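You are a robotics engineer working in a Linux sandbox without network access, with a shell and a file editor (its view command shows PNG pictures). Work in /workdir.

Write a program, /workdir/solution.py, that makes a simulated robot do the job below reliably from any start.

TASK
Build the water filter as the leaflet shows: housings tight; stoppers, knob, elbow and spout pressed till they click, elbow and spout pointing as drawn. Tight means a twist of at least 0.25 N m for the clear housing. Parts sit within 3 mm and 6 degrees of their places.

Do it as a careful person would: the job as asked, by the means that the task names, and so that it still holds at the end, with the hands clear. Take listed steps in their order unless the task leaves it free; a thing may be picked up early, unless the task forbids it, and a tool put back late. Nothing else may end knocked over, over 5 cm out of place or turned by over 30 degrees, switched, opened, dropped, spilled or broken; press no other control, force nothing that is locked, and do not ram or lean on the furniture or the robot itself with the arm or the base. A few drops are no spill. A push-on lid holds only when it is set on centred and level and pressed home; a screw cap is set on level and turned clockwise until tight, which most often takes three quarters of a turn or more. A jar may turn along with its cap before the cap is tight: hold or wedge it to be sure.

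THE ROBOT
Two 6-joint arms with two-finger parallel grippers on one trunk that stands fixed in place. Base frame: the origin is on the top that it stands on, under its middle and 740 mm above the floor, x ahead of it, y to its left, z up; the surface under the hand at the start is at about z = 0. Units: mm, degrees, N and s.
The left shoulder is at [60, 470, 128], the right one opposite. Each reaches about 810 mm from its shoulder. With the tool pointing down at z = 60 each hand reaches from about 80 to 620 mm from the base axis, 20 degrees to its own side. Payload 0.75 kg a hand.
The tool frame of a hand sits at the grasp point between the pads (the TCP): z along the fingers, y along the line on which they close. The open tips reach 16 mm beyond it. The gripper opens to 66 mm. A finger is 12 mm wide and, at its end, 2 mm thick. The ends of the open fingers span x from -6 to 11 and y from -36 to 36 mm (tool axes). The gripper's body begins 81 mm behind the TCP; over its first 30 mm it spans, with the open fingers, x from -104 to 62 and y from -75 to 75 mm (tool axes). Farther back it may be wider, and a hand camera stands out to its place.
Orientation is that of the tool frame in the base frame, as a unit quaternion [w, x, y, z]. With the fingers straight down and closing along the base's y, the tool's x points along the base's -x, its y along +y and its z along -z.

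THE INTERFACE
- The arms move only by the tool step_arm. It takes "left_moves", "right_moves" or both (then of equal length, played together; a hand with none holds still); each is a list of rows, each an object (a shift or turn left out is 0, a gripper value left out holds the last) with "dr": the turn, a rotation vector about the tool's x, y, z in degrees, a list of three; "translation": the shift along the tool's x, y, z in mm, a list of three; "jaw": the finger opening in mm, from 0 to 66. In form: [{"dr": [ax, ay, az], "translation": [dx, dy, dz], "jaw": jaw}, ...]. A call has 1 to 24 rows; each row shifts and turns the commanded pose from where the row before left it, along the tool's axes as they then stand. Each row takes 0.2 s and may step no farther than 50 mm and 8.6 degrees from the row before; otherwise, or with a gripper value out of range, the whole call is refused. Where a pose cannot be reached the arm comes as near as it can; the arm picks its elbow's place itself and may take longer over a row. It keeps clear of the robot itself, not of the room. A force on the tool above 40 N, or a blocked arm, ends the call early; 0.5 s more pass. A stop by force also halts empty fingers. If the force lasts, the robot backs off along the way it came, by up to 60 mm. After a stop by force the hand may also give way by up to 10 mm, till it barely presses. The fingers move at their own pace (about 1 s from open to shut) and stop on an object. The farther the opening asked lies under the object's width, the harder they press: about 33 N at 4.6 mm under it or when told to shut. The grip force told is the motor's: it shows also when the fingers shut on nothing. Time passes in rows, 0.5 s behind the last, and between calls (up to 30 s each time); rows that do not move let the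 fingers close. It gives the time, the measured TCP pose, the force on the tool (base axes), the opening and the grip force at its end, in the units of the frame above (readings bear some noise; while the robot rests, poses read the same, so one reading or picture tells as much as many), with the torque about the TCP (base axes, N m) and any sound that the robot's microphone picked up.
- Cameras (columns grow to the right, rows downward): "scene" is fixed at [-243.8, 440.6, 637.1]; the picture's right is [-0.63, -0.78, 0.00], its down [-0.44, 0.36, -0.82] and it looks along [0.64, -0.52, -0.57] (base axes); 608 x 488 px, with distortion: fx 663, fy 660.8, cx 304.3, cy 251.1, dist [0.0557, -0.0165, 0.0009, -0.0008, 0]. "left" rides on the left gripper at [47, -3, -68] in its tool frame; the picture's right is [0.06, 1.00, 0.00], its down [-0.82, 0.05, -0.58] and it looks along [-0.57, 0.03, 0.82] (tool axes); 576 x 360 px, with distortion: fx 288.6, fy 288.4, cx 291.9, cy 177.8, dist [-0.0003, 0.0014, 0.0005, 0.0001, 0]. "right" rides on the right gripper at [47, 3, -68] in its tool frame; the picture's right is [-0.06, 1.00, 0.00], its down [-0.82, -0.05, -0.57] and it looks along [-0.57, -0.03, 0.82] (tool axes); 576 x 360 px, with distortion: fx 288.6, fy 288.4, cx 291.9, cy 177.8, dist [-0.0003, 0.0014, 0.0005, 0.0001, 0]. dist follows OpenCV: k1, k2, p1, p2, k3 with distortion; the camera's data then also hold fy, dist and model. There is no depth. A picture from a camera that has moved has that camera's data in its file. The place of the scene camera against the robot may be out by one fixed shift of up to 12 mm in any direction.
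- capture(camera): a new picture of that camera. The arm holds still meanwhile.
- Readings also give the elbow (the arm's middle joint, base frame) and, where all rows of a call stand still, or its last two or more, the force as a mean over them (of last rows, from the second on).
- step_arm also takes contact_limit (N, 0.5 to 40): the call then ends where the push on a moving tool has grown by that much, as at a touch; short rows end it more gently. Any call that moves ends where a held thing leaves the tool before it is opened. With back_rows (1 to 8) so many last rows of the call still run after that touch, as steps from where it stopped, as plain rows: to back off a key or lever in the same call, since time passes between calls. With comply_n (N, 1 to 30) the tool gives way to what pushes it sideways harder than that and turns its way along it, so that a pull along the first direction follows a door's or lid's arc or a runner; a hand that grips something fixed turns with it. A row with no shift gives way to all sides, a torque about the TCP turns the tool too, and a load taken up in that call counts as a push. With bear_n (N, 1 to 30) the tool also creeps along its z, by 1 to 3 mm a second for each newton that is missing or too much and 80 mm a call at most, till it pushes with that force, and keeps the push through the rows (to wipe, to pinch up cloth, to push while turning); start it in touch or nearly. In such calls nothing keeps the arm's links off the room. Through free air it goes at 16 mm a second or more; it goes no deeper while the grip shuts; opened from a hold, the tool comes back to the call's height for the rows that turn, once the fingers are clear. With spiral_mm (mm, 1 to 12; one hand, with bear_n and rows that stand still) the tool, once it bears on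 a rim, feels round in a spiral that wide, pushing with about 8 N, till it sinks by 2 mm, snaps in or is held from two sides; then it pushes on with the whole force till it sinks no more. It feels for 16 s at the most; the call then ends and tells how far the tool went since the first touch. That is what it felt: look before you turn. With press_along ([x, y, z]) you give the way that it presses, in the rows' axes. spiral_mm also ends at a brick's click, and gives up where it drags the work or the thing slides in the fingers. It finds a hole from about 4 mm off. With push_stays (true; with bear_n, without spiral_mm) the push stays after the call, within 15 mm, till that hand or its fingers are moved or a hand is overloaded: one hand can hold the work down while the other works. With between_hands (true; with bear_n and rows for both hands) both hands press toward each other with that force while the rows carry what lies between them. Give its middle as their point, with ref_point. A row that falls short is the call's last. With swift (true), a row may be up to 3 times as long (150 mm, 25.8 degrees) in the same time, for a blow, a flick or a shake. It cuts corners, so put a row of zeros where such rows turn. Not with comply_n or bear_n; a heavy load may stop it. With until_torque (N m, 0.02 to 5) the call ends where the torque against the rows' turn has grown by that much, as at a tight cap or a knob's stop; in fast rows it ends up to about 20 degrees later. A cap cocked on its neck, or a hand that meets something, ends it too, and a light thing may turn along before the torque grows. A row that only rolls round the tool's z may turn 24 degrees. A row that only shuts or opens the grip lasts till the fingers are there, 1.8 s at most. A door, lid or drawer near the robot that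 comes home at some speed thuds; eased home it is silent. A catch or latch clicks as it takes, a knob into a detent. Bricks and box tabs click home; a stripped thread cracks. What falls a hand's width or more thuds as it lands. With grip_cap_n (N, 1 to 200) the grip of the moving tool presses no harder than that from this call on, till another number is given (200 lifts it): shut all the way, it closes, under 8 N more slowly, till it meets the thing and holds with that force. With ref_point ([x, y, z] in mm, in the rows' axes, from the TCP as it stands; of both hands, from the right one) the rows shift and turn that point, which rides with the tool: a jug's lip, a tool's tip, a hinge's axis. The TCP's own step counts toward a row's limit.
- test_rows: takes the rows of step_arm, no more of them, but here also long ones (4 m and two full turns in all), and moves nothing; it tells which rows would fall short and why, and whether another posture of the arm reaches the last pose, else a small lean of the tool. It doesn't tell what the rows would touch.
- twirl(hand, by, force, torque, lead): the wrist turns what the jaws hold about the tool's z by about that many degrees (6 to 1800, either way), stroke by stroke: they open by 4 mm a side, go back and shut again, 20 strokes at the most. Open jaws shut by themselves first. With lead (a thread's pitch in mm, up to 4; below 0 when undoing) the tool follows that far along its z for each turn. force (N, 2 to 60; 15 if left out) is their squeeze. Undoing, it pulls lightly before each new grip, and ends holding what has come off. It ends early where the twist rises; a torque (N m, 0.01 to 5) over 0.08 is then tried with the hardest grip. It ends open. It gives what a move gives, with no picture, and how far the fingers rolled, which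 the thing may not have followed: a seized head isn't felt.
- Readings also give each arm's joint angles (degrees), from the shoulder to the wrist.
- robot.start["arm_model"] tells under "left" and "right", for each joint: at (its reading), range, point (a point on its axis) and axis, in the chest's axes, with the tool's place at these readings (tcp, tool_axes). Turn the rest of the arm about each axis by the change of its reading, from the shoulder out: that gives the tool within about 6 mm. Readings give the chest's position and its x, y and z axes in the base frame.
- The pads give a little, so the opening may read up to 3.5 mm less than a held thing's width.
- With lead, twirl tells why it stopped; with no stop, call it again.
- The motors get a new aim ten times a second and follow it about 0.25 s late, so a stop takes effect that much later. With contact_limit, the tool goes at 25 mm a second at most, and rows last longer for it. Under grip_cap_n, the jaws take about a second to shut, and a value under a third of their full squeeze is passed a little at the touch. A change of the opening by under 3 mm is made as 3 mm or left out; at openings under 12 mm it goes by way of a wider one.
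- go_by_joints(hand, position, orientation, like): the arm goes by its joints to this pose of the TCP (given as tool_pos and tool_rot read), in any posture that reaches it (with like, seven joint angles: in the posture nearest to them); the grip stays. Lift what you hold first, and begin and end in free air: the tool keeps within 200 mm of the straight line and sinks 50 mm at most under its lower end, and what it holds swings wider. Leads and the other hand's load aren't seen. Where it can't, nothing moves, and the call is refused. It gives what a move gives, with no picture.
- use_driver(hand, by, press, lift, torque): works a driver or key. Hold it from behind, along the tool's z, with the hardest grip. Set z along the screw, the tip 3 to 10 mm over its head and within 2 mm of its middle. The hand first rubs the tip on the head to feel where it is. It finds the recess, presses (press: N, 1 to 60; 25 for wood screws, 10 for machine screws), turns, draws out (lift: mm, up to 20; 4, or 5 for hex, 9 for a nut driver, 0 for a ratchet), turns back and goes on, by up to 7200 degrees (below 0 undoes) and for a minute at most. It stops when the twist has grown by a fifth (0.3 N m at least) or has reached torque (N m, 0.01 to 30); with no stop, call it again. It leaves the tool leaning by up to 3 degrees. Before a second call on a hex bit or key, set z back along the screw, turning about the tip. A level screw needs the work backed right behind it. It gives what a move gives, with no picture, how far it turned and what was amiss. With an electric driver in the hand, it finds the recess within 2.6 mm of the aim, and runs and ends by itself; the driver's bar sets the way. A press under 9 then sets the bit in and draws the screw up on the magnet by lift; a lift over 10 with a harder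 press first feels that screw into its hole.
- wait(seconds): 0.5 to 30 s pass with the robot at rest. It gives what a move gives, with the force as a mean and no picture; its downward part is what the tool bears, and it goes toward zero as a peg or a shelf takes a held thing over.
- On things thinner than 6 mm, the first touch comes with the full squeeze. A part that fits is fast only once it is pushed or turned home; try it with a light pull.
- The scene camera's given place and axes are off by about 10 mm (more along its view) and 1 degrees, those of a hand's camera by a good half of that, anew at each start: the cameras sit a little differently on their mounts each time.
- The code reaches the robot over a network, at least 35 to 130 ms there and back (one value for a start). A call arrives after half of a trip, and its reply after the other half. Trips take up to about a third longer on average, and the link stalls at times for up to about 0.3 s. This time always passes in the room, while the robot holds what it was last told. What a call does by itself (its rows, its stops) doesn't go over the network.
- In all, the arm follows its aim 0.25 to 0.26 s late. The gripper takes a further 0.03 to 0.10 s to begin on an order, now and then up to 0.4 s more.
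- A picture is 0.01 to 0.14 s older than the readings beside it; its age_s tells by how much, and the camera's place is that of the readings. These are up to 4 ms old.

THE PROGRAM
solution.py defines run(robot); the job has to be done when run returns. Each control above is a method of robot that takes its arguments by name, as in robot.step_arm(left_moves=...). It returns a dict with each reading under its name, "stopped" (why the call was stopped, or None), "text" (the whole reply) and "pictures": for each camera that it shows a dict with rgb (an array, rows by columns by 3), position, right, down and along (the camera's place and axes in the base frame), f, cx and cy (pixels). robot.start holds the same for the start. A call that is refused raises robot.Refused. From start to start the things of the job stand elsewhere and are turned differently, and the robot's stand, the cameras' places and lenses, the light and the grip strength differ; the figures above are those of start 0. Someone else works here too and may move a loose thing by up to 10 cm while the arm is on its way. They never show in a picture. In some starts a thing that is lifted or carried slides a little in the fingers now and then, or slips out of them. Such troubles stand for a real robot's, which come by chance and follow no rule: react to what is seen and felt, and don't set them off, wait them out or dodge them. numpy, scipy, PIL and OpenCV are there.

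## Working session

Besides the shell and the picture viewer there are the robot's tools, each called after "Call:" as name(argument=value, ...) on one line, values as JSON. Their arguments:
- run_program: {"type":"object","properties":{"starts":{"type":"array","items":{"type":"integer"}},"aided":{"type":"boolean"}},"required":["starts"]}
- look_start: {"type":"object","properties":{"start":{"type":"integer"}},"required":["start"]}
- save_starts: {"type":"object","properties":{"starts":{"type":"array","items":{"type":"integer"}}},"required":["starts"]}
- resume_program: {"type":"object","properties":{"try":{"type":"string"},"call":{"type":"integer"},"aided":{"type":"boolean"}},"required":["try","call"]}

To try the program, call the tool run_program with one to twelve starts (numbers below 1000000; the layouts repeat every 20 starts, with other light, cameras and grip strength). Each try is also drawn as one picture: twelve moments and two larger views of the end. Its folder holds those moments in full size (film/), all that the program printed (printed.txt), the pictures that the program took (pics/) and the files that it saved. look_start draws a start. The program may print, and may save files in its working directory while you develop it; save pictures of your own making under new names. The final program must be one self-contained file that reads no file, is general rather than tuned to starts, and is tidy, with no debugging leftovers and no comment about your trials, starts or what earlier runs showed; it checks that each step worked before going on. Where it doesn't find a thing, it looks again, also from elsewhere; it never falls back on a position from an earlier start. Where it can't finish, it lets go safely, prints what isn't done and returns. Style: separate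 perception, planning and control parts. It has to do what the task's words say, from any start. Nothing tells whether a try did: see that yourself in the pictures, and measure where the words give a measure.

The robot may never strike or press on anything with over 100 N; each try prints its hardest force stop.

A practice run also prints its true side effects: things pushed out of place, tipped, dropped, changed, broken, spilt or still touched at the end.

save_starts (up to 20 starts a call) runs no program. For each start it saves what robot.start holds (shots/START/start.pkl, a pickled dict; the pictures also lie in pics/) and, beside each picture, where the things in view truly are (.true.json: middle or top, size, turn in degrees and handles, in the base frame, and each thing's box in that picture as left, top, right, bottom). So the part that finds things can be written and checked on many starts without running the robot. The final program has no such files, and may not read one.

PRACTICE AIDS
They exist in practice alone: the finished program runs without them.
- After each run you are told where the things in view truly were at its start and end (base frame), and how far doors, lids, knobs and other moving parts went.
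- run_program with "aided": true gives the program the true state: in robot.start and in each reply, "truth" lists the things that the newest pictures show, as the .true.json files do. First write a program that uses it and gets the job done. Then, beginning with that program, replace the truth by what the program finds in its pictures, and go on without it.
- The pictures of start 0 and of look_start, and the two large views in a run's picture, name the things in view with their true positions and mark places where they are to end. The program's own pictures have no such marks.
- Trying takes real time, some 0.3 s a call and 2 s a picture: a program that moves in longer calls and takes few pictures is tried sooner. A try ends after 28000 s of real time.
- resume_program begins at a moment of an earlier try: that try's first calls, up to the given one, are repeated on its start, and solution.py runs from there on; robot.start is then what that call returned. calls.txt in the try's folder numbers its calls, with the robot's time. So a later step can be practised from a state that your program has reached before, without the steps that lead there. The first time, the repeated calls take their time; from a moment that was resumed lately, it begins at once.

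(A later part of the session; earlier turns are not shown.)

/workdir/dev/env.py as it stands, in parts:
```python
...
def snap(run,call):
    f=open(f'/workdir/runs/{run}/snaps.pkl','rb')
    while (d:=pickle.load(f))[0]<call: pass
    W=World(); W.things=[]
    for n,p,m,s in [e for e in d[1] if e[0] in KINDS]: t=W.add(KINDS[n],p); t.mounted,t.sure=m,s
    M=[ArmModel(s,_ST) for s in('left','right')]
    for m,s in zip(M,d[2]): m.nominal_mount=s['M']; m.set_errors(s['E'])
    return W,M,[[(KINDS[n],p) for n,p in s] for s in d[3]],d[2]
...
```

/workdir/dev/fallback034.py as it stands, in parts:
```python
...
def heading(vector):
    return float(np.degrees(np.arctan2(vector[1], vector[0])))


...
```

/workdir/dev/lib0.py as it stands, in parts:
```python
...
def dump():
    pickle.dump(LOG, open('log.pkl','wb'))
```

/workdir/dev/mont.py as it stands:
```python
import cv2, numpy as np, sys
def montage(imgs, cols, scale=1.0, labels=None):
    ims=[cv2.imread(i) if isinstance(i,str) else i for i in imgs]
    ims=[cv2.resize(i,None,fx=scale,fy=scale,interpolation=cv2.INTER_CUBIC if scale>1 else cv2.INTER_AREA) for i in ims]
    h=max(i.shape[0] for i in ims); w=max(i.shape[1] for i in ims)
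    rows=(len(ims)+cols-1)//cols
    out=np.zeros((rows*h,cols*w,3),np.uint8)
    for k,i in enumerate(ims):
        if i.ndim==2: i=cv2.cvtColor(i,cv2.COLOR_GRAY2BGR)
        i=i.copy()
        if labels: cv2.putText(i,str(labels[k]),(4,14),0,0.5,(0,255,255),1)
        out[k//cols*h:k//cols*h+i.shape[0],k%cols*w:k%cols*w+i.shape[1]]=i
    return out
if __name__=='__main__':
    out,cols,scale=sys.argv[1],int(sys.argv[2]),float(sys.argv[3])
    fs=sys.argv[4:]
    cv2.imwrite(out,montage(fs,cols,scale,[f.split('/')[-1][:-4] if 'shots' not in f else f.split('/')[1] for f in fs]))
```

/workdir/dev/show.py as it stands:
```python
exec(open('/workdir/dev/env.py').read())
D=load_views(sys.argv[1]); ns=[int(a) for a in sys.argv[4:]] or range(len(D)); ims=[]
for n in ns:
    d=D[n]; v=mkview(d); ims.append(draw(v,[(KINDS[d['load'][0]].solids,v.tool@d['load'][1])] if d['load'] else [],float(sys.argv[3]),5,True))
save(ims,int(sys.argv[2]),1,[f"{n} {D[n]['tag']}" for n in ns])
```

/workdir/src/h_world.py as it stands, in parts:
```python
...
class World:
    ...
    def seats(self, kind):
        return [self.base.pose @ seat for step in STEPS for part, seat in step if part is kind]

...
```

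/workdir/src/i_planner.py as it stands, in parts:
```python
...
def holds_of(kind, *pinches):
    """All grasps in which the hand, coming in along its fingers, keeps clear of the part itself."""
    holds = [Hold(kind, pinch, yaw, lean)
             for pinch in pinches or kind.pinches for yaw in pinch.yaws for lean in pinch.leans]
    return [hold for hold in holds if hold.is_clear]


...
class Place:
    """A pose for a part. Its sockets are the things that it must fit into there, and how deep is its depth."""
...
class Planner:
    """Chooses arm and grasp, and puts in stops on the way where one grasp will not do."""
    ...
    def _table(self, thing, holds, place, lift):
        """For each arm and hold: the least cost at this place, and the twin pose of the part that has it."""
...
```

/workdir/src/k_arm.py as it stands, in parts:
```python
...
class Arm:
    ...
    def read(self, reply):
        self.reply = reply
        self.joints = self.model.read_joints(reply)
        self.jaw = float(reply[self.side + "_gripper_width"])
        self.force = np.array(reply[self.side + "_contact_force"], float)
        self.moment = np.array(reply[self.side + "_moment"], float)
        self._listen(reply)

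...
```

Call:
run_program(starts=[80,88,90,94,121,126,129,131], aided=true)

```text
start 80: the program ran to its end; ended at 272 s after 115 calls; force stops 0; side effects: none; picture: runs/043_start80/film.png
truly, at the start (base frame, mm): filter base middle [365.0, -134.0, 33.0], turned 110.0 degrees; seal ring middle [316.0, 274.0, 14.0], turned -90.0 degrees; sediment cartridge middle [493.0, 106.0, 49.0], turned -90.0 degrees; seal ring middle [316.0, 190.0, 14.0], turned -90.0 degrees; carbon cartridge middle [493.0, 274.0, 49.0], turned -90.0 degrees; seal ring middle [316.0, 106.0, 14.0], turned -90.0 degrees; ceramic cartridge middle [493.0, 190.0, 49.0], turned -90.0 degrees; drip catcher middle [354.0, -493.0, 14.0], turned -111.0 degrees; green stopper middle [413.0, 274.0, 13.0], turned -90.0 degrees; clear housing middle [496.0, -366.0, 72.0], turned -90.0 degrees; green stopper middle [379.0, 174.0, 13.0], turned -43.0 degrees; clear housing middle [496.0, -450.0, 72.0], turned -90.0 degrees; green stopper middle [402.0, 233.0, 13.0], turned 163.0 degrees; clear housing middle [496.0, -534.0, 72.0], turned -90.0 degrees; inlet elbow middle [384.0, -361.0, 12.0], turned 178.0 degrees; valve knob middle [313.0, -375.0, 13.0], turned -90.0 degrees
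truly, at the end (base frame, mm): filter base middle [365.0, -134.0, 33.0], turned 110.0 degrees; seal ring middle [316.0, 274.0, 14.0], turned -90.0 degrees; sediment cartridge middle [493.0, 106.0, 49.0], turned -90.0 degrees; seal ring middle [316.0, 190.0, 14.0], turned -90.0 degrees; carbon cartridge middle [493.0, 274.0, 49.0], turned -90.0 degrees; seal ring middle [316.0, 106.0, 14.0], turned -90.0 degrees; ceramic cartridge middle [493.0, 190.0, 49.0], turned -90.0 degrees; drip catcher middle [354.0, -493.0, 14.0], turned -111.0 degrees; green stopper middle [413.0, 274.0, 13.0], turned -90.0 degrees; clear housing middle [496.0, -366.0, 72.0], turned -90.0 degrees; green stopper middle [379.0, 174.0, 13.0], turned -43.0 degrees; clear housing middle [496.0, -450.0, 72.0], turned -90.0 degrees; green stopper middle [402.0, 233.0, 13.0], turned 163.0 degrees; clear housing middle [495.0, -534.0, 72.0], turned -90.0 degrees; inlet elbow middle [383.0, -361.0, 12.0], turned 178.0 degrees; valve knob middle [313.0, -375.0, 13.0], turned -90.0 degrees

start 88: the program ran to its end; ended at 1620 s after 1139 calls; force stops 0; side effects: none; picture: runs/043_start88/film.png
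truly, at the start (base frame, mm): filter base middle [320.0, -92.0, 33.0], turned 96.0 degrees; seal ring middle [316.0, 324.0, 14.0], turned -90.0 degrees; sediment cartridge middle [493.0, 156.0, 49.0], turned -90.0 degrees; seal ring middle [316.0, 240.0, 14.0], turned -90.0 degrees; carbon cartridge middle [493.0, 324.0, 49.0], turned -90.0 degrees; seal ring middle [316.0, 156.0, 14.0], turned -90.0 degrees; ceramic cartridge middle [493.0, 240.0, 49.0], turned -90.0 degrees; drip catcher middle [321.0, -421.0, 14.0], turned 69.0 degrees; green stopper middle [413.0, 324.0, 13.0], turned -90.0 degrees; clear housing middle [496.0, -316.0, 72.0], turned -90.0 degrees; green stopper middle [429.0, 273.0, 13.0], turned -175.0 degrees; clear housing middle [496.0, -400.0, 72.0], turned -90.0 degrees; green stopper middle [414.0, 119.0, 13.0], turned 113.0 degrees; clear housing middle [496.0, -484.0, 72.0], turned -90.0 degrees; inlet elbow middle [419.0, -305.0, 12.0], turned 77.0 degrees; valve knob middle [374.0, -305.0, 13.0], turned 161.0 degrees
truly, at the end (base frame, mm): filter base middle [319.0, -92.0, 33.0], turned 96.0 degrees; seal ring middle [316.0, 324.0, 14.0], turned -90.0 degrees; sediment cartridge middle [493.0, 156.0, 49.0], turned -90.0 degrees; seal ring middle [316.0, 240.0, 14.0], turned -90.0 degrees; carbon cartridge middle [493.0, 324.0, 49.0], turned -90.0 degrees; seal ring middle [316.0, 156.0, 14.0], turned -90.0 degrees; ceramic cartridge middle [493.0, 240.0, 49.0], turned -90.0 degrees; drip catcher middle [294.0, -402.0, 14.0], turned 91.0 degrees; green stopper middle [413.0, 324.0, 13.0], turned -90.0 degrees; clear housing middle [505.0, -319.0, 72.0], turned -89.0 degrees; green stopper middle [429.0, 273.0, 13.0], turned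 -175.0 degrees; clear housing middle [519.0, -393.0, 72.0], turned -81.0 degrees; green stopper middle [414.0, 119.0, 13.0], turned 113.0 degrees; clear housing middle [505.0, -483.0, 72.0], turned -84.0 degrees; inlet elbow middle [427.0, -309.0, 12.0], turned 78.0 degrees; valve knob middle [383.0, -309.0, 13.0], turned 161.0 degrees
Stopped: no grasp brings the spout to its seat. Not mounted: spout.

start 90: the program ran to its end; ended at 336 s after 152 calls; force stops 0; side effects: none; picture: runs/043_start90/film.png
truly, at the start (base frame, mm): filter base middle [345.0, -45.0, 33.0], turned 150.0 degrees; seal ring middle [301.0, 395.0, 14.0], turned -88.0 degrees; sediment cartridge middle [484.0, 233.0, 49.0], turned -88.0 degrees; seal ring middle [304.0, 311.0, 14.0], turned -88.0 degrees; carbon cartridge middle [478.0, 401.0, 49.0], turned -88.0 degrees; seal ring middle [307.0, 227.0, 14.0], turned -88.0 degrees; ceramic cartridge middle [481.0, 317.0, 49.0], turned -88.0 degrees; drip catcher middle [329.0, -247.0, 14.0], turned -2.0 degrees; green stopper middle [398.0, 398.0, 13.0], turned -88.0 degrees; clear housing middle [496.0, -266.0, 72.0], turned -90.0 degrees; green stopper middle [374.0, 269.0, 13.0], turned 8.0 degrees; clear housing middle [496.0, -350.0, 72.0], turned -90.0 degrees; green stopper middle [416.0, 266.0, 13.0], turned -22.0 degrees; clear housing middle [496.0, -434.0, 72.0], turned -90.0 degrees; inlet elbow middle [434.0, -281.0, 12.0], turned 6.0 degrees; valve knob middle [368.0, -386.0, 13.0], turned 167.0 degrees
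truly, at the end (base frame, mm): filter base middle [345.0, -45.0, 33.0], turned 150.0 degrees; seal ring middle [301.0, 395.0, 14.0], turned -88.0 degrees; sediment cartridge middle [484.0, 233.0, 49.0], turned -88.0 degrees; seal ring middle [304.0, 311.0, 14.0], turned -88.0 degrees; carbon cartridge middle [478.0, 401.0, 49.0], turned -88.0 degrees; seal ring middle [307.0, 227.0, 14.0], turned -88.0 degrees; ceramic cartridge middle [481.0, 317.0, 49.0], turned -88.0 degrees; drip catcher middle [329.0, -247.0, 14.0], turned -2.0 degrees; green stopper middle [398.0, 398.0, 13.0], turned -88.0 degrees; clear housing middle [496.0, -266.0, 72.0], turned -90.0 degrees; green stopper middle [374.0, 269.0, 13.0], turned 8.0 degrees; clear housing middle [496.0, -350.0, 72.0], turned -90.0 degrees; green stopper middle [416.0, 266.0, 13.0], turned -22.0 degrees; clear housing middle [496.0, -434.0, 72.0], turned -90.0 degrees; inlet elbow middle [434.0, -281.0, 12.0], turned 6.0 degrees; valve knob middle [368.0, -386.0, 13.0], turned 167.0 degrees

start 94: the program ran to its end; ended at 351 s after 156 calls; force stops 0; side effects: none; picture: runs/043_start94/film.png
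truly, at the start (base frame, mm): filter base middle [344.0, -196.0, 33.0], turned 91.0 degrees; seal ring middle [316.0, 224.0, 14.0], turned -90.0 degrees; sediment cartridge middle [493.0, 56.0, 49.0], turned -90.0 degrees; seal ring middle [316.0, 140.0, 14.0], turned -90.0 degrees; carbon cartridge middle [493.0, 224.0, 49.0], turned -90.0 degrees; seal ring middle [316.0, 56.0, 14.0], turned -90.0 degrees; ceramic cartridge middle [493.0, 140.0, 49.0], turned -90.0 degrees; drip catcher middle [330.0, -562.0, 14.0], turned 127.0 degrees; green stopper middle [413.0, 224.0, 13.0], turned -90.0 degrees; clear housing middle [496.0, -416.0, 72.0], turned -90.0 degrees; green stopper middle [379.0, 95.0, 13.0], turned 102.0 degrees; clear housing middle [496.0, -500.0, 72.0], turned -90.0 degrees; green stopper middle [446.0, 101.0, 13.0], turned -100.0 degrees; clear housing middle [496.0, -584.0, 72.0], turned -90.0 degrees; inlet elbow middle [301.0, -400.0, 12.0], turned 70.0 degrees; valve knob middle [336.0, -456.0, 13.0], turned -84.0 degrees
truly, at the end (base frame, mm): filter base middle [344.0, -196.0, 33.0], turned 91.0 degrees; seal ring middle [316.0, 224.0, 14.0], turned -90.0 degrees; sediment cartridge middle [493.0, 56.0, 49.0], turned -90.0 degrees; seal ring middle [316.0, 140.0, 14.0], turned -90.0 degrees; carbon cartridge middle [493.0, 224.0, 49.0], turned -90.0 degrees; seal ring middle [316.0, 56.0, 14.0], turned -90.0 degrees; ceramic cartridge middle [493.0, 140.0, 49.0], turned -90.0 degrees; drip catcher middle [329.0, -561.0, 14.0], turned 127.0 degrees; green stopper middle [413.0, 224.0, 13.0], turned -90.0 degrees; clear housing middle [496.0, -416.0, 72.0], turned -90.0 degrees; green stopper middle [379.0, 95.0, 13.0], turned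 102.0 degrees; clear housing middle [495.0, -500.0, 72.0], turned -90.0 degrees; green stopper middle [446.0, 101.0, 13.0], turned -100.0 degrees; clear housing middle [495.0, -584.0, 72.0], turned -90.0 degrees; inlet elbow middle [301.0, -399.0, 12.0], turned 70.0 degrees; valve knob middle [336.0, -455.0, 13.0], turned -84.0 degrees

start 121: the program ran to its end; ended at 266 s after 116 calls; force stops 0; side effects: none; picture: runs/043_start121/film.png
truly, at the start (base frame, mm): filter base middle [269.0, -112.0, 33.0], turned 153.0 degrees; seal ring middle [259.0, 275.0, 14.0], turned -90.0 degrees; sediment cartridge middle [435.0, 106.0, 49.0], turned -90.0 degrees; seal ring middle [258.0, 191.0, 14.0], turned -90.0 degrees; carbon cartridge middle [436.0, 274.0, 49.0], turned -90.0 degrees; seal ring middle [258.0, 107.0, 14.0], turned -90.0 degrees; ceramic cartridge middle [435.0, 190.0, 49.0], turned -90.0 degrees; drip catcher middle [258.0, -471.0, 14.0], turned -170.0 degrees; green stopper middle [356.0, 275.0, 13.0], turned -90.0 degrees; clear housing middle [443.0, -363.0, 72.0], turned -90.0 degrees; green stopper middle [375.0, 224.0, 13.0], turned 143.0 degrees; clear housing middle [443.0, -447.0, 72.0], turned -90.0 degrees; green stopper middle [341.0, 146.0, 13.0], turned 38.0 degrees; clear housing middle [442.0, -531.0, 72.0], turned -90.0 degrees; inlet elbow middle [379.0, -332.0, 14.0], turned -55.0 degrees; valve knob middle [294.0, -376.0, 13.0], turned -105.0 degrees
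truly, at the end (base frame, mm): filter base middle [268.0, -112.0, 33.0], turned 153.0 degrees; seal ring middle [259.0, 275.0, 14.0], turned -90.0 degrees; sediment cartridge middle [435.0, 106.0, 49.0], turned -90.0 degrees; seal ring middle [258.0, 191.0, 14.0], turned -90.0 degrees; carbon cartridge middle [436.0, 274.0, 49.0], turned -90.0 degrees; seal ring middle [258.0, 107.0, 14.0], turned -90.0 degrees; ceramic cartridge middle [435.0, 190.0, 49.0], turned -90.0 degrees; drip catcher middle [257.0, -471.0, 14.0], turned -170.0 degrees; green stopper middle [356.0, 275.0, 13.0], turned -90.0 degrees; clear housing middle [443.0, -363.0, 72.0], turned -90.0 degrees; clear housing middle [442.0, -447.0, 72.0], turned -90.0 degrees; green stopper middle [341.0, 146.0, 13.0], turned 38.0 degrees; clear housing middle [442.0, -531.0, 72.0], turned -90.0 degrees; inlet elbow middle [379.0, -332.0, 14.0], turned -55.0 degrees; valve knob middle [294.0, -376.0, 13.0], turned -105.0 degrees; spout middle [220.0, -39.0, 110.0], turned 153.0 degrees

start 126: the program ran to its end; ended at 277 s after 122 calls; force stops 0; side effects: none; picture: runs/043_start126/film.png
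truly, at the start (base frame, mm): filter base middle [282.0, -28.0, 33.0], turned 7.0 degrees; seal ring middle [266.0, 374.0, 14.0], turned -90.0 degrees; sediment cartridge middle [443.0, 206.0, 49.0], turned -90.0 degrees; seal ring middle [266.0, 290.0, 14.0], turned -90.0 degrees; carbon cartridge middle [443.0, 374.0, 49.0], turned -90.0 degrees; seal ring middle [266.0, 206.0, 14.0], turned -90.0 degrees; ceramic cartridge middle [443.0, 290.0, 49.0], turned -90.0 degrees; drip catcher middle [285.0, -413.0, 14.0], turned 144.0 degrees; green stopper middle [363.0, 374.0, 13.0], turned -90.0 degrees; clear housing middle [446.0, -266.0, 72.0], turned -90.0 degrees; green stopper middle [363.0, 290.0, 13.0], turned -90.0 degrees; clear housing middle [446.0, -350.0, 72.0], turned -90.0 degrees; green stopper middle [384.0, 225.0, 13.0], turned -143.0 degrees; clear housing middle [446.0, -434.0, 72.0], turned -90.0 degrees; inlet elbow middle [327.0, -292.0, 12.0], turned -113.0 degrees; valve knob middle [298.0, -249.0, 13.0], turned -155.0 degrees
truly, at the end (base frame, mm): filter base middle [282.0, -28.0, 33.0], turned 6.0 degrees; seal ring middle [266.0, 374.0, 14.0], turned -90.0 degrees; sediment cartridge middle [443.0, 206.0, 49.0], turned -90.0 degrees; seal ring middle [266.0, 290.0, 14.0], turned -90.0 degrees; carbon cartridge middle [443.0, 374.0, 49.0], turned -90.0 degrees; seal ring middle [266.0, 206.0, 14.0], turned -90.0 degrees; ceramic cartridge middle [443.0, 290.0, 49.0], turned -90.0 degrees; drip catcher middle [282.0, -412.0, 14.0], turned 143.0 degrees; green stopper middle [363.0, 374.0, 13.0], turned -90.0 degrees; clear housing middle [444.0, -267.0, 72.0], turned -91.0 degrees; green stopper middle [363.0, 290.0, 13.0],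 turned -90.0 degrees; clear housing middle [443.0, -351.0, 72.0], turned -91.0 degrees; green stopper middle [384.0, 225.0, 13.0], turned -143.0 degrees; clear housing middle [442.0, -435.0, 72.0], turned -91.0 degrees; inlet elbow middle [325.0, -292.0, 12.0], turned -114.0 degrees; valve knob middle [297.0, -248.0, 13.0], turned -155.0 degrees

start 129: the program ran to its end; ended at 242 s after 105 calls; force stops 0; side effects: none; picture: runs/043_start129/film.png
truly, at the start (base frame, mm): filter base middle [326.0, -167.0, 33.0], turned -157.0 degrees; seal ring middle [316.0, 274.0, 14.0], turned -90.0 degrees; sediment cartridge middle [493.0, 106.0, 49.0], turned -90.0 degrees; seal ring middle [316.0, 190.0, 14.0], turned -90.0 degrees; carbon cartridge middle [493.0, 274.0, 49.0], turned -90.0 degrees; seal ring middle [316.0, 106.0, 14.0], turned -90.0 degrees; ceramic cartridge middle [493.0, 190.0, 49.0], turned -90.0 degrees; drip catcher middle [306.0, -509.0, 14.0], turned -130.0 degrees; green stopper middle [413.0, 274.0, 13.0], turned -90.0 degrees; clear housing middle [483.0, -360.0, 72.0], turned -88.0 degrees; green stopper middle [388.0, 72.0, 13.0], turned 80.0 degrees; clear housing middle [485.0, -444.0, 72.0], turned -88.0 degrees; green stopper middle [353.0, 42.0, 9.0], turned -103.0 degrees; clear housing middle [488.0, -528.0, 72.0], turned -88.0 degrees; inlet elbow middle [317.0, -423.0, 12.0], turned 150.0 degrees; valve knob middle [412.0, -365.0, 13.0], turned -83.0 degrees
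truly, at the end (base frame, mm): filter base middle [326.0, -167.0, 33.0], turned -157.0 degrees; seal ring middle [316.0, 274.0, 14.0], turned -90.0 degrees; sediment cartridge middle [493.0, 106.0, 49.0], turned -90.0 degrees; seal ring middle [316.0, 190.0, 14.0], turned -90.0 degrees; carbon cartridge middle [493.0, 274.0, 49.0], turned -90.0 degrees; seal ring middle [316.0, 106.0, 14.0], turned -90.0 degrees; ceramic cartridge middle [493.0, 190.0, 49.0], turned -90.0 degrees; drip catcher middle [304.0, -508.0, 14.0], turned -130.0 degrees; green stopper middle [413.0, 274.0, 13.0], turned -90.0 degrees; clear housing middle [482.0, -360.0, 72.0], turned -89.0 degrees; green stopper middle [388.0, 72.0, 13.0], turned 80.0 degrees; clear housing middle [484.0, -443.0, 72.0], turned -89.0 degrees; green stopper middle [353.0, 42.0, 9.0], turned -103.0 degrees; clear housing middle [486.0, -527.0, 72.0], turned -89.0 degrees; inlet elbow middle [316.0, -421.0, 12.0], turned 150.0 degrees; valve knob middle [411.0, -364.0, 13.0], turned -84.0 degrees

start 131: the program ran to its end; ended at 287 s after 132 calls; force stops 0; side effects: none; picture: runs/043_start131/film.png
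truly, at the start (base frame, mm): filter base middle [293.0, 7.0, 33.0], turned 26.0 degrees; seal ring middle [266.0, 374.0, 14.0], turned -90.0 degrees; sediment cartridge middle [443.0, 206.0, 49.0], turned -90.0 degrees; seal ring middle [266.0, 290.0, 14.0], turned -90.0 degrees; carbon cartridge middle [443.0, 374.0, 49.0], turned -90.0 degrees; seal ring middle [266.0, 206.0, 14.0], turned -90.0 degrees; ceramic cartridge middle [443.0, 290.0, 49.0], turned -90.0 degrees; drip catcher middle [263.0, -390.0, 14.0], turned -90.0 degrees; green stopper middle [363.0, 374.0, 13.0], turned -90.0 degrees; clear housing middle [446.0, -266.0, 72.0], turned -90.0 degrees; green stopper middle [334.0, 327.0, 13.0], turned 64.0 degrees; clear housing middle [446.0, -350.0, 72.0], turned -90.0 degrees; green stopper middle [331.0, 231.0, 13.0], turned -13.0 degrees; clear housing middle [446.0, -434.0, 72.0], turned -90.0 degrees; inlet elbow middle [353.0, -245.0, 12.0], turned 6.0 degrees; valve knob middle [298.0, -312.0, 13.0], turned 121.0 degrees
truly, at the end (base frame, mm): filter base middle [293.0, 7.0, 33.0], turned 26.0 degrees; seal ring middle [266.0, 374.0, 14.0], turned -90.0 degrees; sediment cartridge middle [443.0, 206.0, 49.0], turned -90.0 degrees; seal ring middle [266.0, 290.0, 14.0], turned -90.0 degrees; carbon cartridge middle [443.0, 374.0, 49.0], turned -90.0 degrees; seal ring middle [266.0, 206.0, 14.0], turned -90.0 degrees; ceramic cartridge middle [443.0, 290.0, 49.0], turned -90.0 degrees; drip catcher middle [261.0, -389.0, 14.0], turned -90.0 degrees; green stopper middle [363.0, 374.0, 13.0], turned -90.0 degrees; clear housing middle [445.0, -267.0, 72.0], turned -90.0 degrees; green stopper middle [334.0, 327.0, 13.0], turned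 64.0 degrees; clear housing middle [444.0, -351.0, 72.0], turned -90.0 degrees; green stopper middle [331.0, 231.0, 13.0], turned -13.0 degrees; clear housing middle [443.0, -435.0, 72.0], turned -90.0 degrees; inlet elbow middle [352.0, -245.0, 12.0], turned 5.0 degrees; valve knob middle [296.0, -311.0, 13.0], turned 121.0 degrees
```

```bash
cd /workdir; for s in 80 90 94 121 126 129 131; do echo "== $s"; awk '/MOVE spout/{f=1} f' runs/043_start$s/log.txt | grep "ASKEW\|rollfit\|ROLL\|FAIL\|BLOCKED\|EXAMINE\|STANCE\|snap" | cut -c1-125; done; echo == 88;  awk '/MOVE spout/{f=1} f' runs/043_start88/log.txt | grep -v "find\|socket" | head -50 | cut -c1-160
```

```text
== 80
[58] ASKEW 0
[83] EXAMINE True spout [380.9 -52.9 109.4] y111 t3 
[83] STANCE press spout [380.9 -52.9 109.4] y111 t3 askew 1.62 left w14 lean20 cost0.4
[95] << heard: snap
[106] EXAMINE True spout [380.5 -48.7 108.9] y111 t1 
[114] EXAMINE True base [ 364.9 -136.1   33.5] y-71 t0 TRUE [ 365. -134.   33.] y110.0 t0
== 90
[61] ASKEW -7
[90] EXAMINE True spout [301.9  28.4 107.5] y147 t3 
[98] EXAMINE True spout [301.6  28.9 108. ] y147 t3 
[98] STANCE steer spout [301.6  28.9 108. ] y147 t3 askew 2.76 left w9 lean-40 cost0.2
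[121] EXAMINE True spout [303.5  30.9 107.8] y150 t3 
[121] STANCE press spout [303.5  30.9 107.8] y150 t3 askew 0.46 left w14 lean20 cost0.2
[131] << heard: snap
[143] EXAMINE True spout [300.6  33.7 108.8] y152 t1 
[151] EXAMINE True base [344.  -44.7  33.5] y-30 t0 TRUE [345. -45.  33.] y150.0 t0
== 94
[61] ASKEW -7
[90] EXAMINE True spout [ 385.6 -123.2  107.7] y86 t4 
[98] EXAMINE True spout [ 385.6 -123.5  107.7] y85 t4 
[98] STANCE steer spout [ 385.6 -123.5  107.7] y85 t4 askew 5.39 right w9 lean30 cost0.1
[122] EXAMINE True spout [ 389.3 -123.4  107.7] y91 t4 
[122] STANCE press spout [ 389.3 -123.4  107.7] y91 t4 askew 0.25 left w14 lean-30 cost0.8
[137] << heard: snap
[148] EXAMINE True spout [ 387.2 -119.8  108.4] y88 t1 
[155] EXAMINE True base [ 347.9 -196.2   33.5] y-89 t0 TRUE [ 344. -196.   33.] y91.0 t0
== 121
[58] ASKEW 7
[83]   rollfit v24 q0.93 n450 [-0.5 -0.4 -1.6] [-0.7  0.4  6.6]
[83]   ROLL 6.83 TRUE [223. -35. 110.] y160.0 t1 TRUE [ 269. -112.   33.] y153.0 t0
[94]   rollfit v27 q0.94 n518 [-1.1 -0.3 -1.2] [-0.2  0.9  0.2]
[94]   ROLL 0.63 TRUE [221. -40. 110.] y153.0 t1 TRUE [ 269. -112.   33.] y153.0 t0
[96] << heard: snap
[108] EXAMINE True spout [223.  -40.  109.7] y154 t0 
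[115] EXAMINE True base [ 273.4 -111.4   33.5] y-26 t0 TRUE [ 268. -112.   33.] y153.0 t0
== 126
[60] ASKEW -7
[84]   rollfit v24 q1.01 n571 [-0.5 -1.  -0.1] [-1.3  0.1 -5.8]
[84]   ROLL -5.42 TRUE [361. -58. 111.] y1.0 t1 TRUE [282. -28.  33.] y7.0 t0
[96]   rollfit v27 q0.96 n641 [-1.   0.8  1. ] [-0.7 -0.1  0.3]
[96]   ROLL 0.5 TRUE [361. -62. 111.] y7.0 t1 TRUE [282. -28.  33.] y7.0 t0
[101] << heard: snap
[113] EXAMINE True spout [354.8 -61.2 108.5] y5 t0 TRUE [362. -62. 110.] y5.0 t0
[121] EXAMINE True base [275.9 -26.3  33.5] y-174 t0 TRUE [282. -28.  33.] y6.0 t0
== 129
[59] ASKEW 0
[82]   rollfit v24 q1.01 n499 [-0.4  1.1 -0.8] [-0.2  0.2  1.1]
[82]   ROLL 0.99  TRUE [ 326. -167.   33.] y-157.0 t0
[85] << heard: snap
[97] EXAMINE True spout [ 237.4 -155.4  110.4] y-156 t1 
[104] EXAMINE True base [ 325.1 -166.3   33.5] y23 t0 TRUE [ 326. -167.   33.] y-157.0 t0
== 131
[56] ASKEW 7
[72]   lower BLOCKED [ 1.2 -0.6 18.9] f [11.6 10.  14.3]
[96]   rollfit v26 q1.12 n495 [ 0.1 -0.1 -0.1] [-0.7 -0.5  3.5]
[96]   ROLL 3.64  TRUE [293.   7.  33.] y26.0 t0
[110]   rollfit v29 q1.07 n573 [ 0.1 -0.1  0.2] [-0.7 -0.3 -0.1]
[110]   ROLL 0.19  TRUE [293.   7.  33.] y26.0 t0
[112] << head pan, tilt: [-4.6, 54.2] | heard: snap
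[124] EXAMINE True spout [377.6  -2.7 108.1] y26 t0 
[131] EXAMINE True base [290.4   2.5  33.5] y-154 t0 TRUE [293.   7.  33.] y26.0 t0
== 88
[49] MOVE spout [ 408.6 -448.8   78.5] y-91 t4 right w9 lean-20 cost12.1 -> [355.4  27.   34.2] d16.0,16.0 120s
[52]   track v20 q1.05 n262 [-0.2 -1.   0.7] [-0.5  0.1  0.2]
[58]   grip jaw 8.2 33.1 off [-1.2 -0.3  1. ] 
[59] ASKEW 7
[63]   inhand v21 q1.25 n232 [-0.7  4.   0.1] [1.7 0.4 4. ]
[73]   bear 7.0 [355.1  24.5  53.3] f [-4.9 -6.9  4.6]
[74]   inhand v22 q1.24 n279 [ 1.8  6.4 -8. ] [ 1.8 -1.1 -2.2]
[74]   lower BLOCKED [ 1.4  5.1 11.2] f [-4.9 -6.9  4.6]
[76]   inhand v23 q1.11 n277 [ 0.8  0.5 -0. ] [ 0.1 -0.3  0.3]
[85]   bear 7.0 [356.1  25.1  45.1] f [ 6.9  9.  13.2]
[86]   inhand v24 q1.10 n283 [-1.7  5.4  0.4] [ 2.2  0.9 -0.8]
[86]   lower BLOCKED [-1.2  4.3 11.3] f [ 6.9  9.  13.2]
[88]   inhand v25 q1.16 n299 [  0.4  -0.7 -10.7] [-0.7 -0.4 -1.1]
[103]   bear 7.0 [358.1  25.5  34.4] f [ 3.7  5.8 13.1]
[103]   lower ok [-0.1 -0.6  0.4] f [ 3.7  5.8 13.1]
[107]   track v26 q0.73 n204 [-1.8 -2.2 -0.3] [-0.4  0.4  1.6]
[107]   put spout [358.9 -17.4 107.9] y96 t1 sure 
[114] EXAMINE True spout [391.7 -49.9  29.6] y27 t94 
[114] FAILURE NoWay('the hand has no room at the spout') ['_click', 'steer', 'steering_stance', 'best_stance']
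[121] EXAMINE True base [321.6 -94.7  33.5] y-85 t0 TRUE [320. -92.  33.] y96.0 t0
[130] EXAMINE True spout [391.8 -51.6  29.8] y27 t94 
[138] EXAMINE True right tray [ 397.  -404.6    6.5] y179 t0 
[138] MOVE spout [391.8 -51.6  29.8] y27 t94 right w9 lean50 cost22.3 -> [ 407.7 -495.8    7. ] d20.0,16.0 299s
[143]   track v39 q0.94 n307 [-0.6 -0.6 -0.2] [-0.2 -0.1  0.3]
[150]   grip jaw 8.2 32.8 off [ 0.  -1.1 -4.3] 
[151] ASKEW 7
[156]   inhand v40 q1.09 n235 [ 3.5 -1.5 -0.1] [-1.  -2.8 -0.1]
[165]   bear 7.0 [ 403.1 -499.3   -5. ] f [ 0.  -1.   2.6]
[166]   inhand v41 q0.79 n252 [ 0.5  0.9 -4.4] [-9.4 -3.   2.4]
[166]   lower BLOCKED [ -4.   -2.6 -16.4] f [ 0.  -1.   2.6]
[168]   inhand v42 q0.75 n253 [-0.   0.3  0.3] [ 0.2 -0.1 -0.4]
[180]   bear 7.0 [ 406.2 -498.9   -3. ] f [ 0.9 -0.5  2.2]
[181]   inhand v43 q0.65 n254 [-0.1  0.3 -0.3] [-0.2  0.1  1.1]
[181]   lower BLOCKED [ -1.6  -2.8 -10.3] f [ 0.9 -0.5  2.2]
[183]   inhand v44 q0.70 n254 [-0.  -0.2  0.2] [-0.1  0.1  0.4]
[194]   bear 7.0 [ 408.9 -498.4   -0. ] f [ 1.9 -1.2  3. ]
[195]   inhand v45 q0.65 n258 [-0.  -0.1  0. ] [-0.2 -0.   0.7]
[195]   lower BLOCKED [-1.3 -2.7 -7. ] f [ 1.9 -1.2  3. ]
[197]   inhand v46 q0.91 n230 [0.6 1.3 7.5] [-4.2 -0.8  0.8]
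[206]   bear 7.0 [ 404.2 -498.5   -0.2] f [-1.1  0.7  6.4]
[207]   inhand v47 q0.70 n239 [ 0.3 -0.3 -0.9] [ 0.  -0.4 -1.1]
[207]   lower BLOCKED [-0.6 -3.  -8.1] f [-1.1  0.7  6.4]
[209]   inhand v48 q0.78 n232 [-0.1  0.6  0.6] [ 0.5  0.1 -0.5]
[223]   bear 7.0 [ 405.7 -496.9   -1.7] f [-1.   0.   8.2]
[224]   inhand v49 q0.76 n224 [ 0.3 -0.1  0.4] [ 0.7  0.4 -2.2]
[224]   lower BLOCKED [-1.7 -3.7 -8.3] f [-1.   0.   8.2]
[226]   inhand v50 q0.68 n212 [0.1 0.3 1. ] [ 0.7  0.  -1.3]
[239]   bear 7.0 [ 406.6 -500.5   -0.6] f [-0.9 -0.7  3.1]
[240]   inhand v51 q0.84 n216 [-0.  -0.1 -0.1] [ 0.2 -0.  -0.9]
[240]   lower BLOCKED [-1.  -2.3 -7.7] f [-0.9 -0.7  3.1]
```

```bash
cd /workdir; python3 dev/show.py 043_start88 3 1.0 20 21 22 23 24 25 26 27 41; cat > /tmp/t4.py <<'E'
exec(open('/workdir/dev/env.py').read())
WS={}
for r in sorted(glob.glob('/workdir/runs/038_*')+glob.glob('/workdir/runs/032_*')+glob.glob('/workdir/runs/04[02]_*')):
    r=r.split('/')[-1]
    try: c=int([l for l in open(f'/workdir/runs/{r}/log.txt') if 'MOVE spout' in l][0].split(']')[0][1:]); snap(r,c)
    except Exception as e: continue
    WS[int(r[9:])%20]=(r,c)
pickle.dump(WS,open('/workdir/dev/spout_snaps.pkl','wb'))
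for k in sorted(WS):
    W,M,_,_=snap(*WS[k]); P=Planner(W,M); t=W.all(SPOUT)[0]; H=holds_of(SPOUT)
    a=P._table(t,H,Place(t.pose),0)[0].reshape(2,-1); b=P._table(t,H,Place(W.seats(SPOUT)[0]),0)[0].reshape(2,-1)
    out=[]
    for p in SPOUT.pinches:
        m=np.array([h.pinch is p for h in H])
        f=lambda x: f'{x:4.1f}' if x<1e5 else '  - '
        out.append(f'{f(b[0,m].min())} {f(b[1,m].min())} {f((a+1.5*b)[:,m].min())}')
    print(f'{k:2d}',np.round(W.seats(SPOUT)[0][:2,3]).astype(int),f'{heading(W.seats(SPOUT)[0][:3,0]):4.0f}',' | '.join(out))
E
python3 /tmp/t4.py
```

```text
 0 [366 -11]  -70  0.3  3.8 12.6 |  2.1  4.8 10.8 |  1.1  2.6  5.0 |  2.6  6.6 12.4 |  2.3  2.5  5.9 |  3.8  4.1  9.8 |  3.3   -    - 
 1 [187 -20]  -27  0.1  0.2  0.4 |  2.1   -    -  |  0.9  1.0  2.4 |  2.4  2.5  6.1 |  2.1  2.1  5.2 |  3.6  3.6  9.0 |  3.1  3.6  8.5
 2 [ 498 -146] -178   -   0.4  0.8 |   -   2.4  5.7 |   -   1.2  2.9 |   -   2.9  7.0 |   -   2.2  5.5 |   -   3.8  9.4 |   -   3.2  7.8
 3 [246  59]  -11  0.1  1.0  1.7 |  2.1  6.3 11.5 |  0.9  1.4  3.0 |  2.4  2.8  6.7 |  2.1  2.4  5.8 |  3.6  3.9  9.5 |  3.1  3.7  8.8
 4 [ 184 -212]   63   -   0.2  0.4 |   -   2.3  5.6 |   -   1.0  2.4 |   -   2.4  6.1 |   -   2.1  5.2 |   -   3.6  9.0 |   -   3.2  7.9
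 5 [ 431 -100] -175   -   0.3  0.7 |   -   2.1  5.4 |   -   1.1  2.7 |   -   2.6  6.5 |   -   2.2  5.4 |   -   3.7  9.2 |   -   3.1  7.6
 6 [398 -57] -174   -   0.3  0.8 |   -   2.1  5.6 |   -   1.1  2.9 |   -   2.6  6.6 |   -   2.2  5.5 |   -   3.7  9.3 |   -   3.1  7.8
 7 [ 159 -112]   32  1.6  0.2  0.3 |   -   2.3  5.4 |   -   1.0  2.3 |   -   2.5  6.1 |   -   2.1  5.2 |   -   3.6  8.9 |   -   3.6  8.7
 8 [358  27]  -86  0.3  4.9 11.3 |  2.1   -    -  |  1.0   -    -  |  2.5   -    -  |  2.2  2.5  6.1 |  3.6   -    -  |  3.2   -    - 
 9 [ 199 -173]   23  0.7  0.2  0.3 |  3.1  2.2  5.4 |  1.6  1.0  2.3 |   -   2.4  6.0 |   -   2.1  5.2 |   -   3.6  8.9 |  3.4  3.1  7.7
10 [263  50]  -30  0.1  1.7  3.1 |  2.0  2.8  6.1 |  0.9  1.7  3.6 |  2.5  3.3  7.4 |  2.1  2.5  6.0 |  3.6  4.2 10.0 |  3.1   -    - 
11 [414  16] -154  1.7  0.9  2.2 |  3.3  3.4  9.2 |  2.0  1.8  4.3 |  4.8   -    -  |  2.6  2.4  6.0 |  4.3   -    -  |  5.2  3.7  9.1
12 [179  10]   -9  0.1  0.3  0.5 |  2.1   -    -  |  0.9  1.0  2.4 |  2.4  2.6  6.3 |  2.1  2.1  5.3 |  3.6  3.7  9.0 |  3.1  4.5  9.9
13 [248 -90]   -7  0.3  0.1  0.3 |  2.1  2.1  5.3 |  1.1  1.0  2.3 |  2.6  2.4  6.0 |  2.3  2.1  5.2 |  3.8  3.6  8.9 |  3.1  3.1  7.6
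14 [391 -77]  -89  0.7  2.1  8.0 |  2.2  3.5 11.4 |  1.5  1.2  2.6 |  3.0  3.5  7.6 |   -   2.2  5.4 |   -   3.7  9.2 |  3.5  4.7   - 
15 [168 -50]    3  0.2  0.2  0.4 |  3.4  5.8 12.4 |  1.1  1.0  2.4 |  3.1  2.5  6.2 |  2.3  2.1  5.2 |  4.1  3.6  9.0 |  3.1  3.4  8.2
16 [238  14]  -26  0.1  0.6  1.0 |  2.0  4.1  8.1 |  0.9  1.1  2.6 |  2.4  2.6  6.2 |  2.1  2.2  5.4 |  3.6  3.7  9.1 |  3.1  3.5  8.5
17 [388 -55] -180   -   0.3  0.7 |   -   2.1  5.6 |   -   1.1  2.9 |   -   2.6  6.4 |   -   2.2  5.4 |   -   3.7  9.3 |   -   3.1  7.8
18 [ 356 -262]  102   -   0.1  0.3 |   -   2.1  5.2 |   -   0.9  2.3 |   -   2.4  6.0 |   -   2.1  5.2 |   -   3.6  8.9 |   -   3.1  7.6
19 [175 -69]   15  0.4  0.2  0.3 |  3.5  2.7  6.0 |  1.3  1.0  2.3 |   -   2.5  6.1 |  2.5  2.1  5.2 |   -   3.6  8.9 |  3.3  3.4  8.6
```

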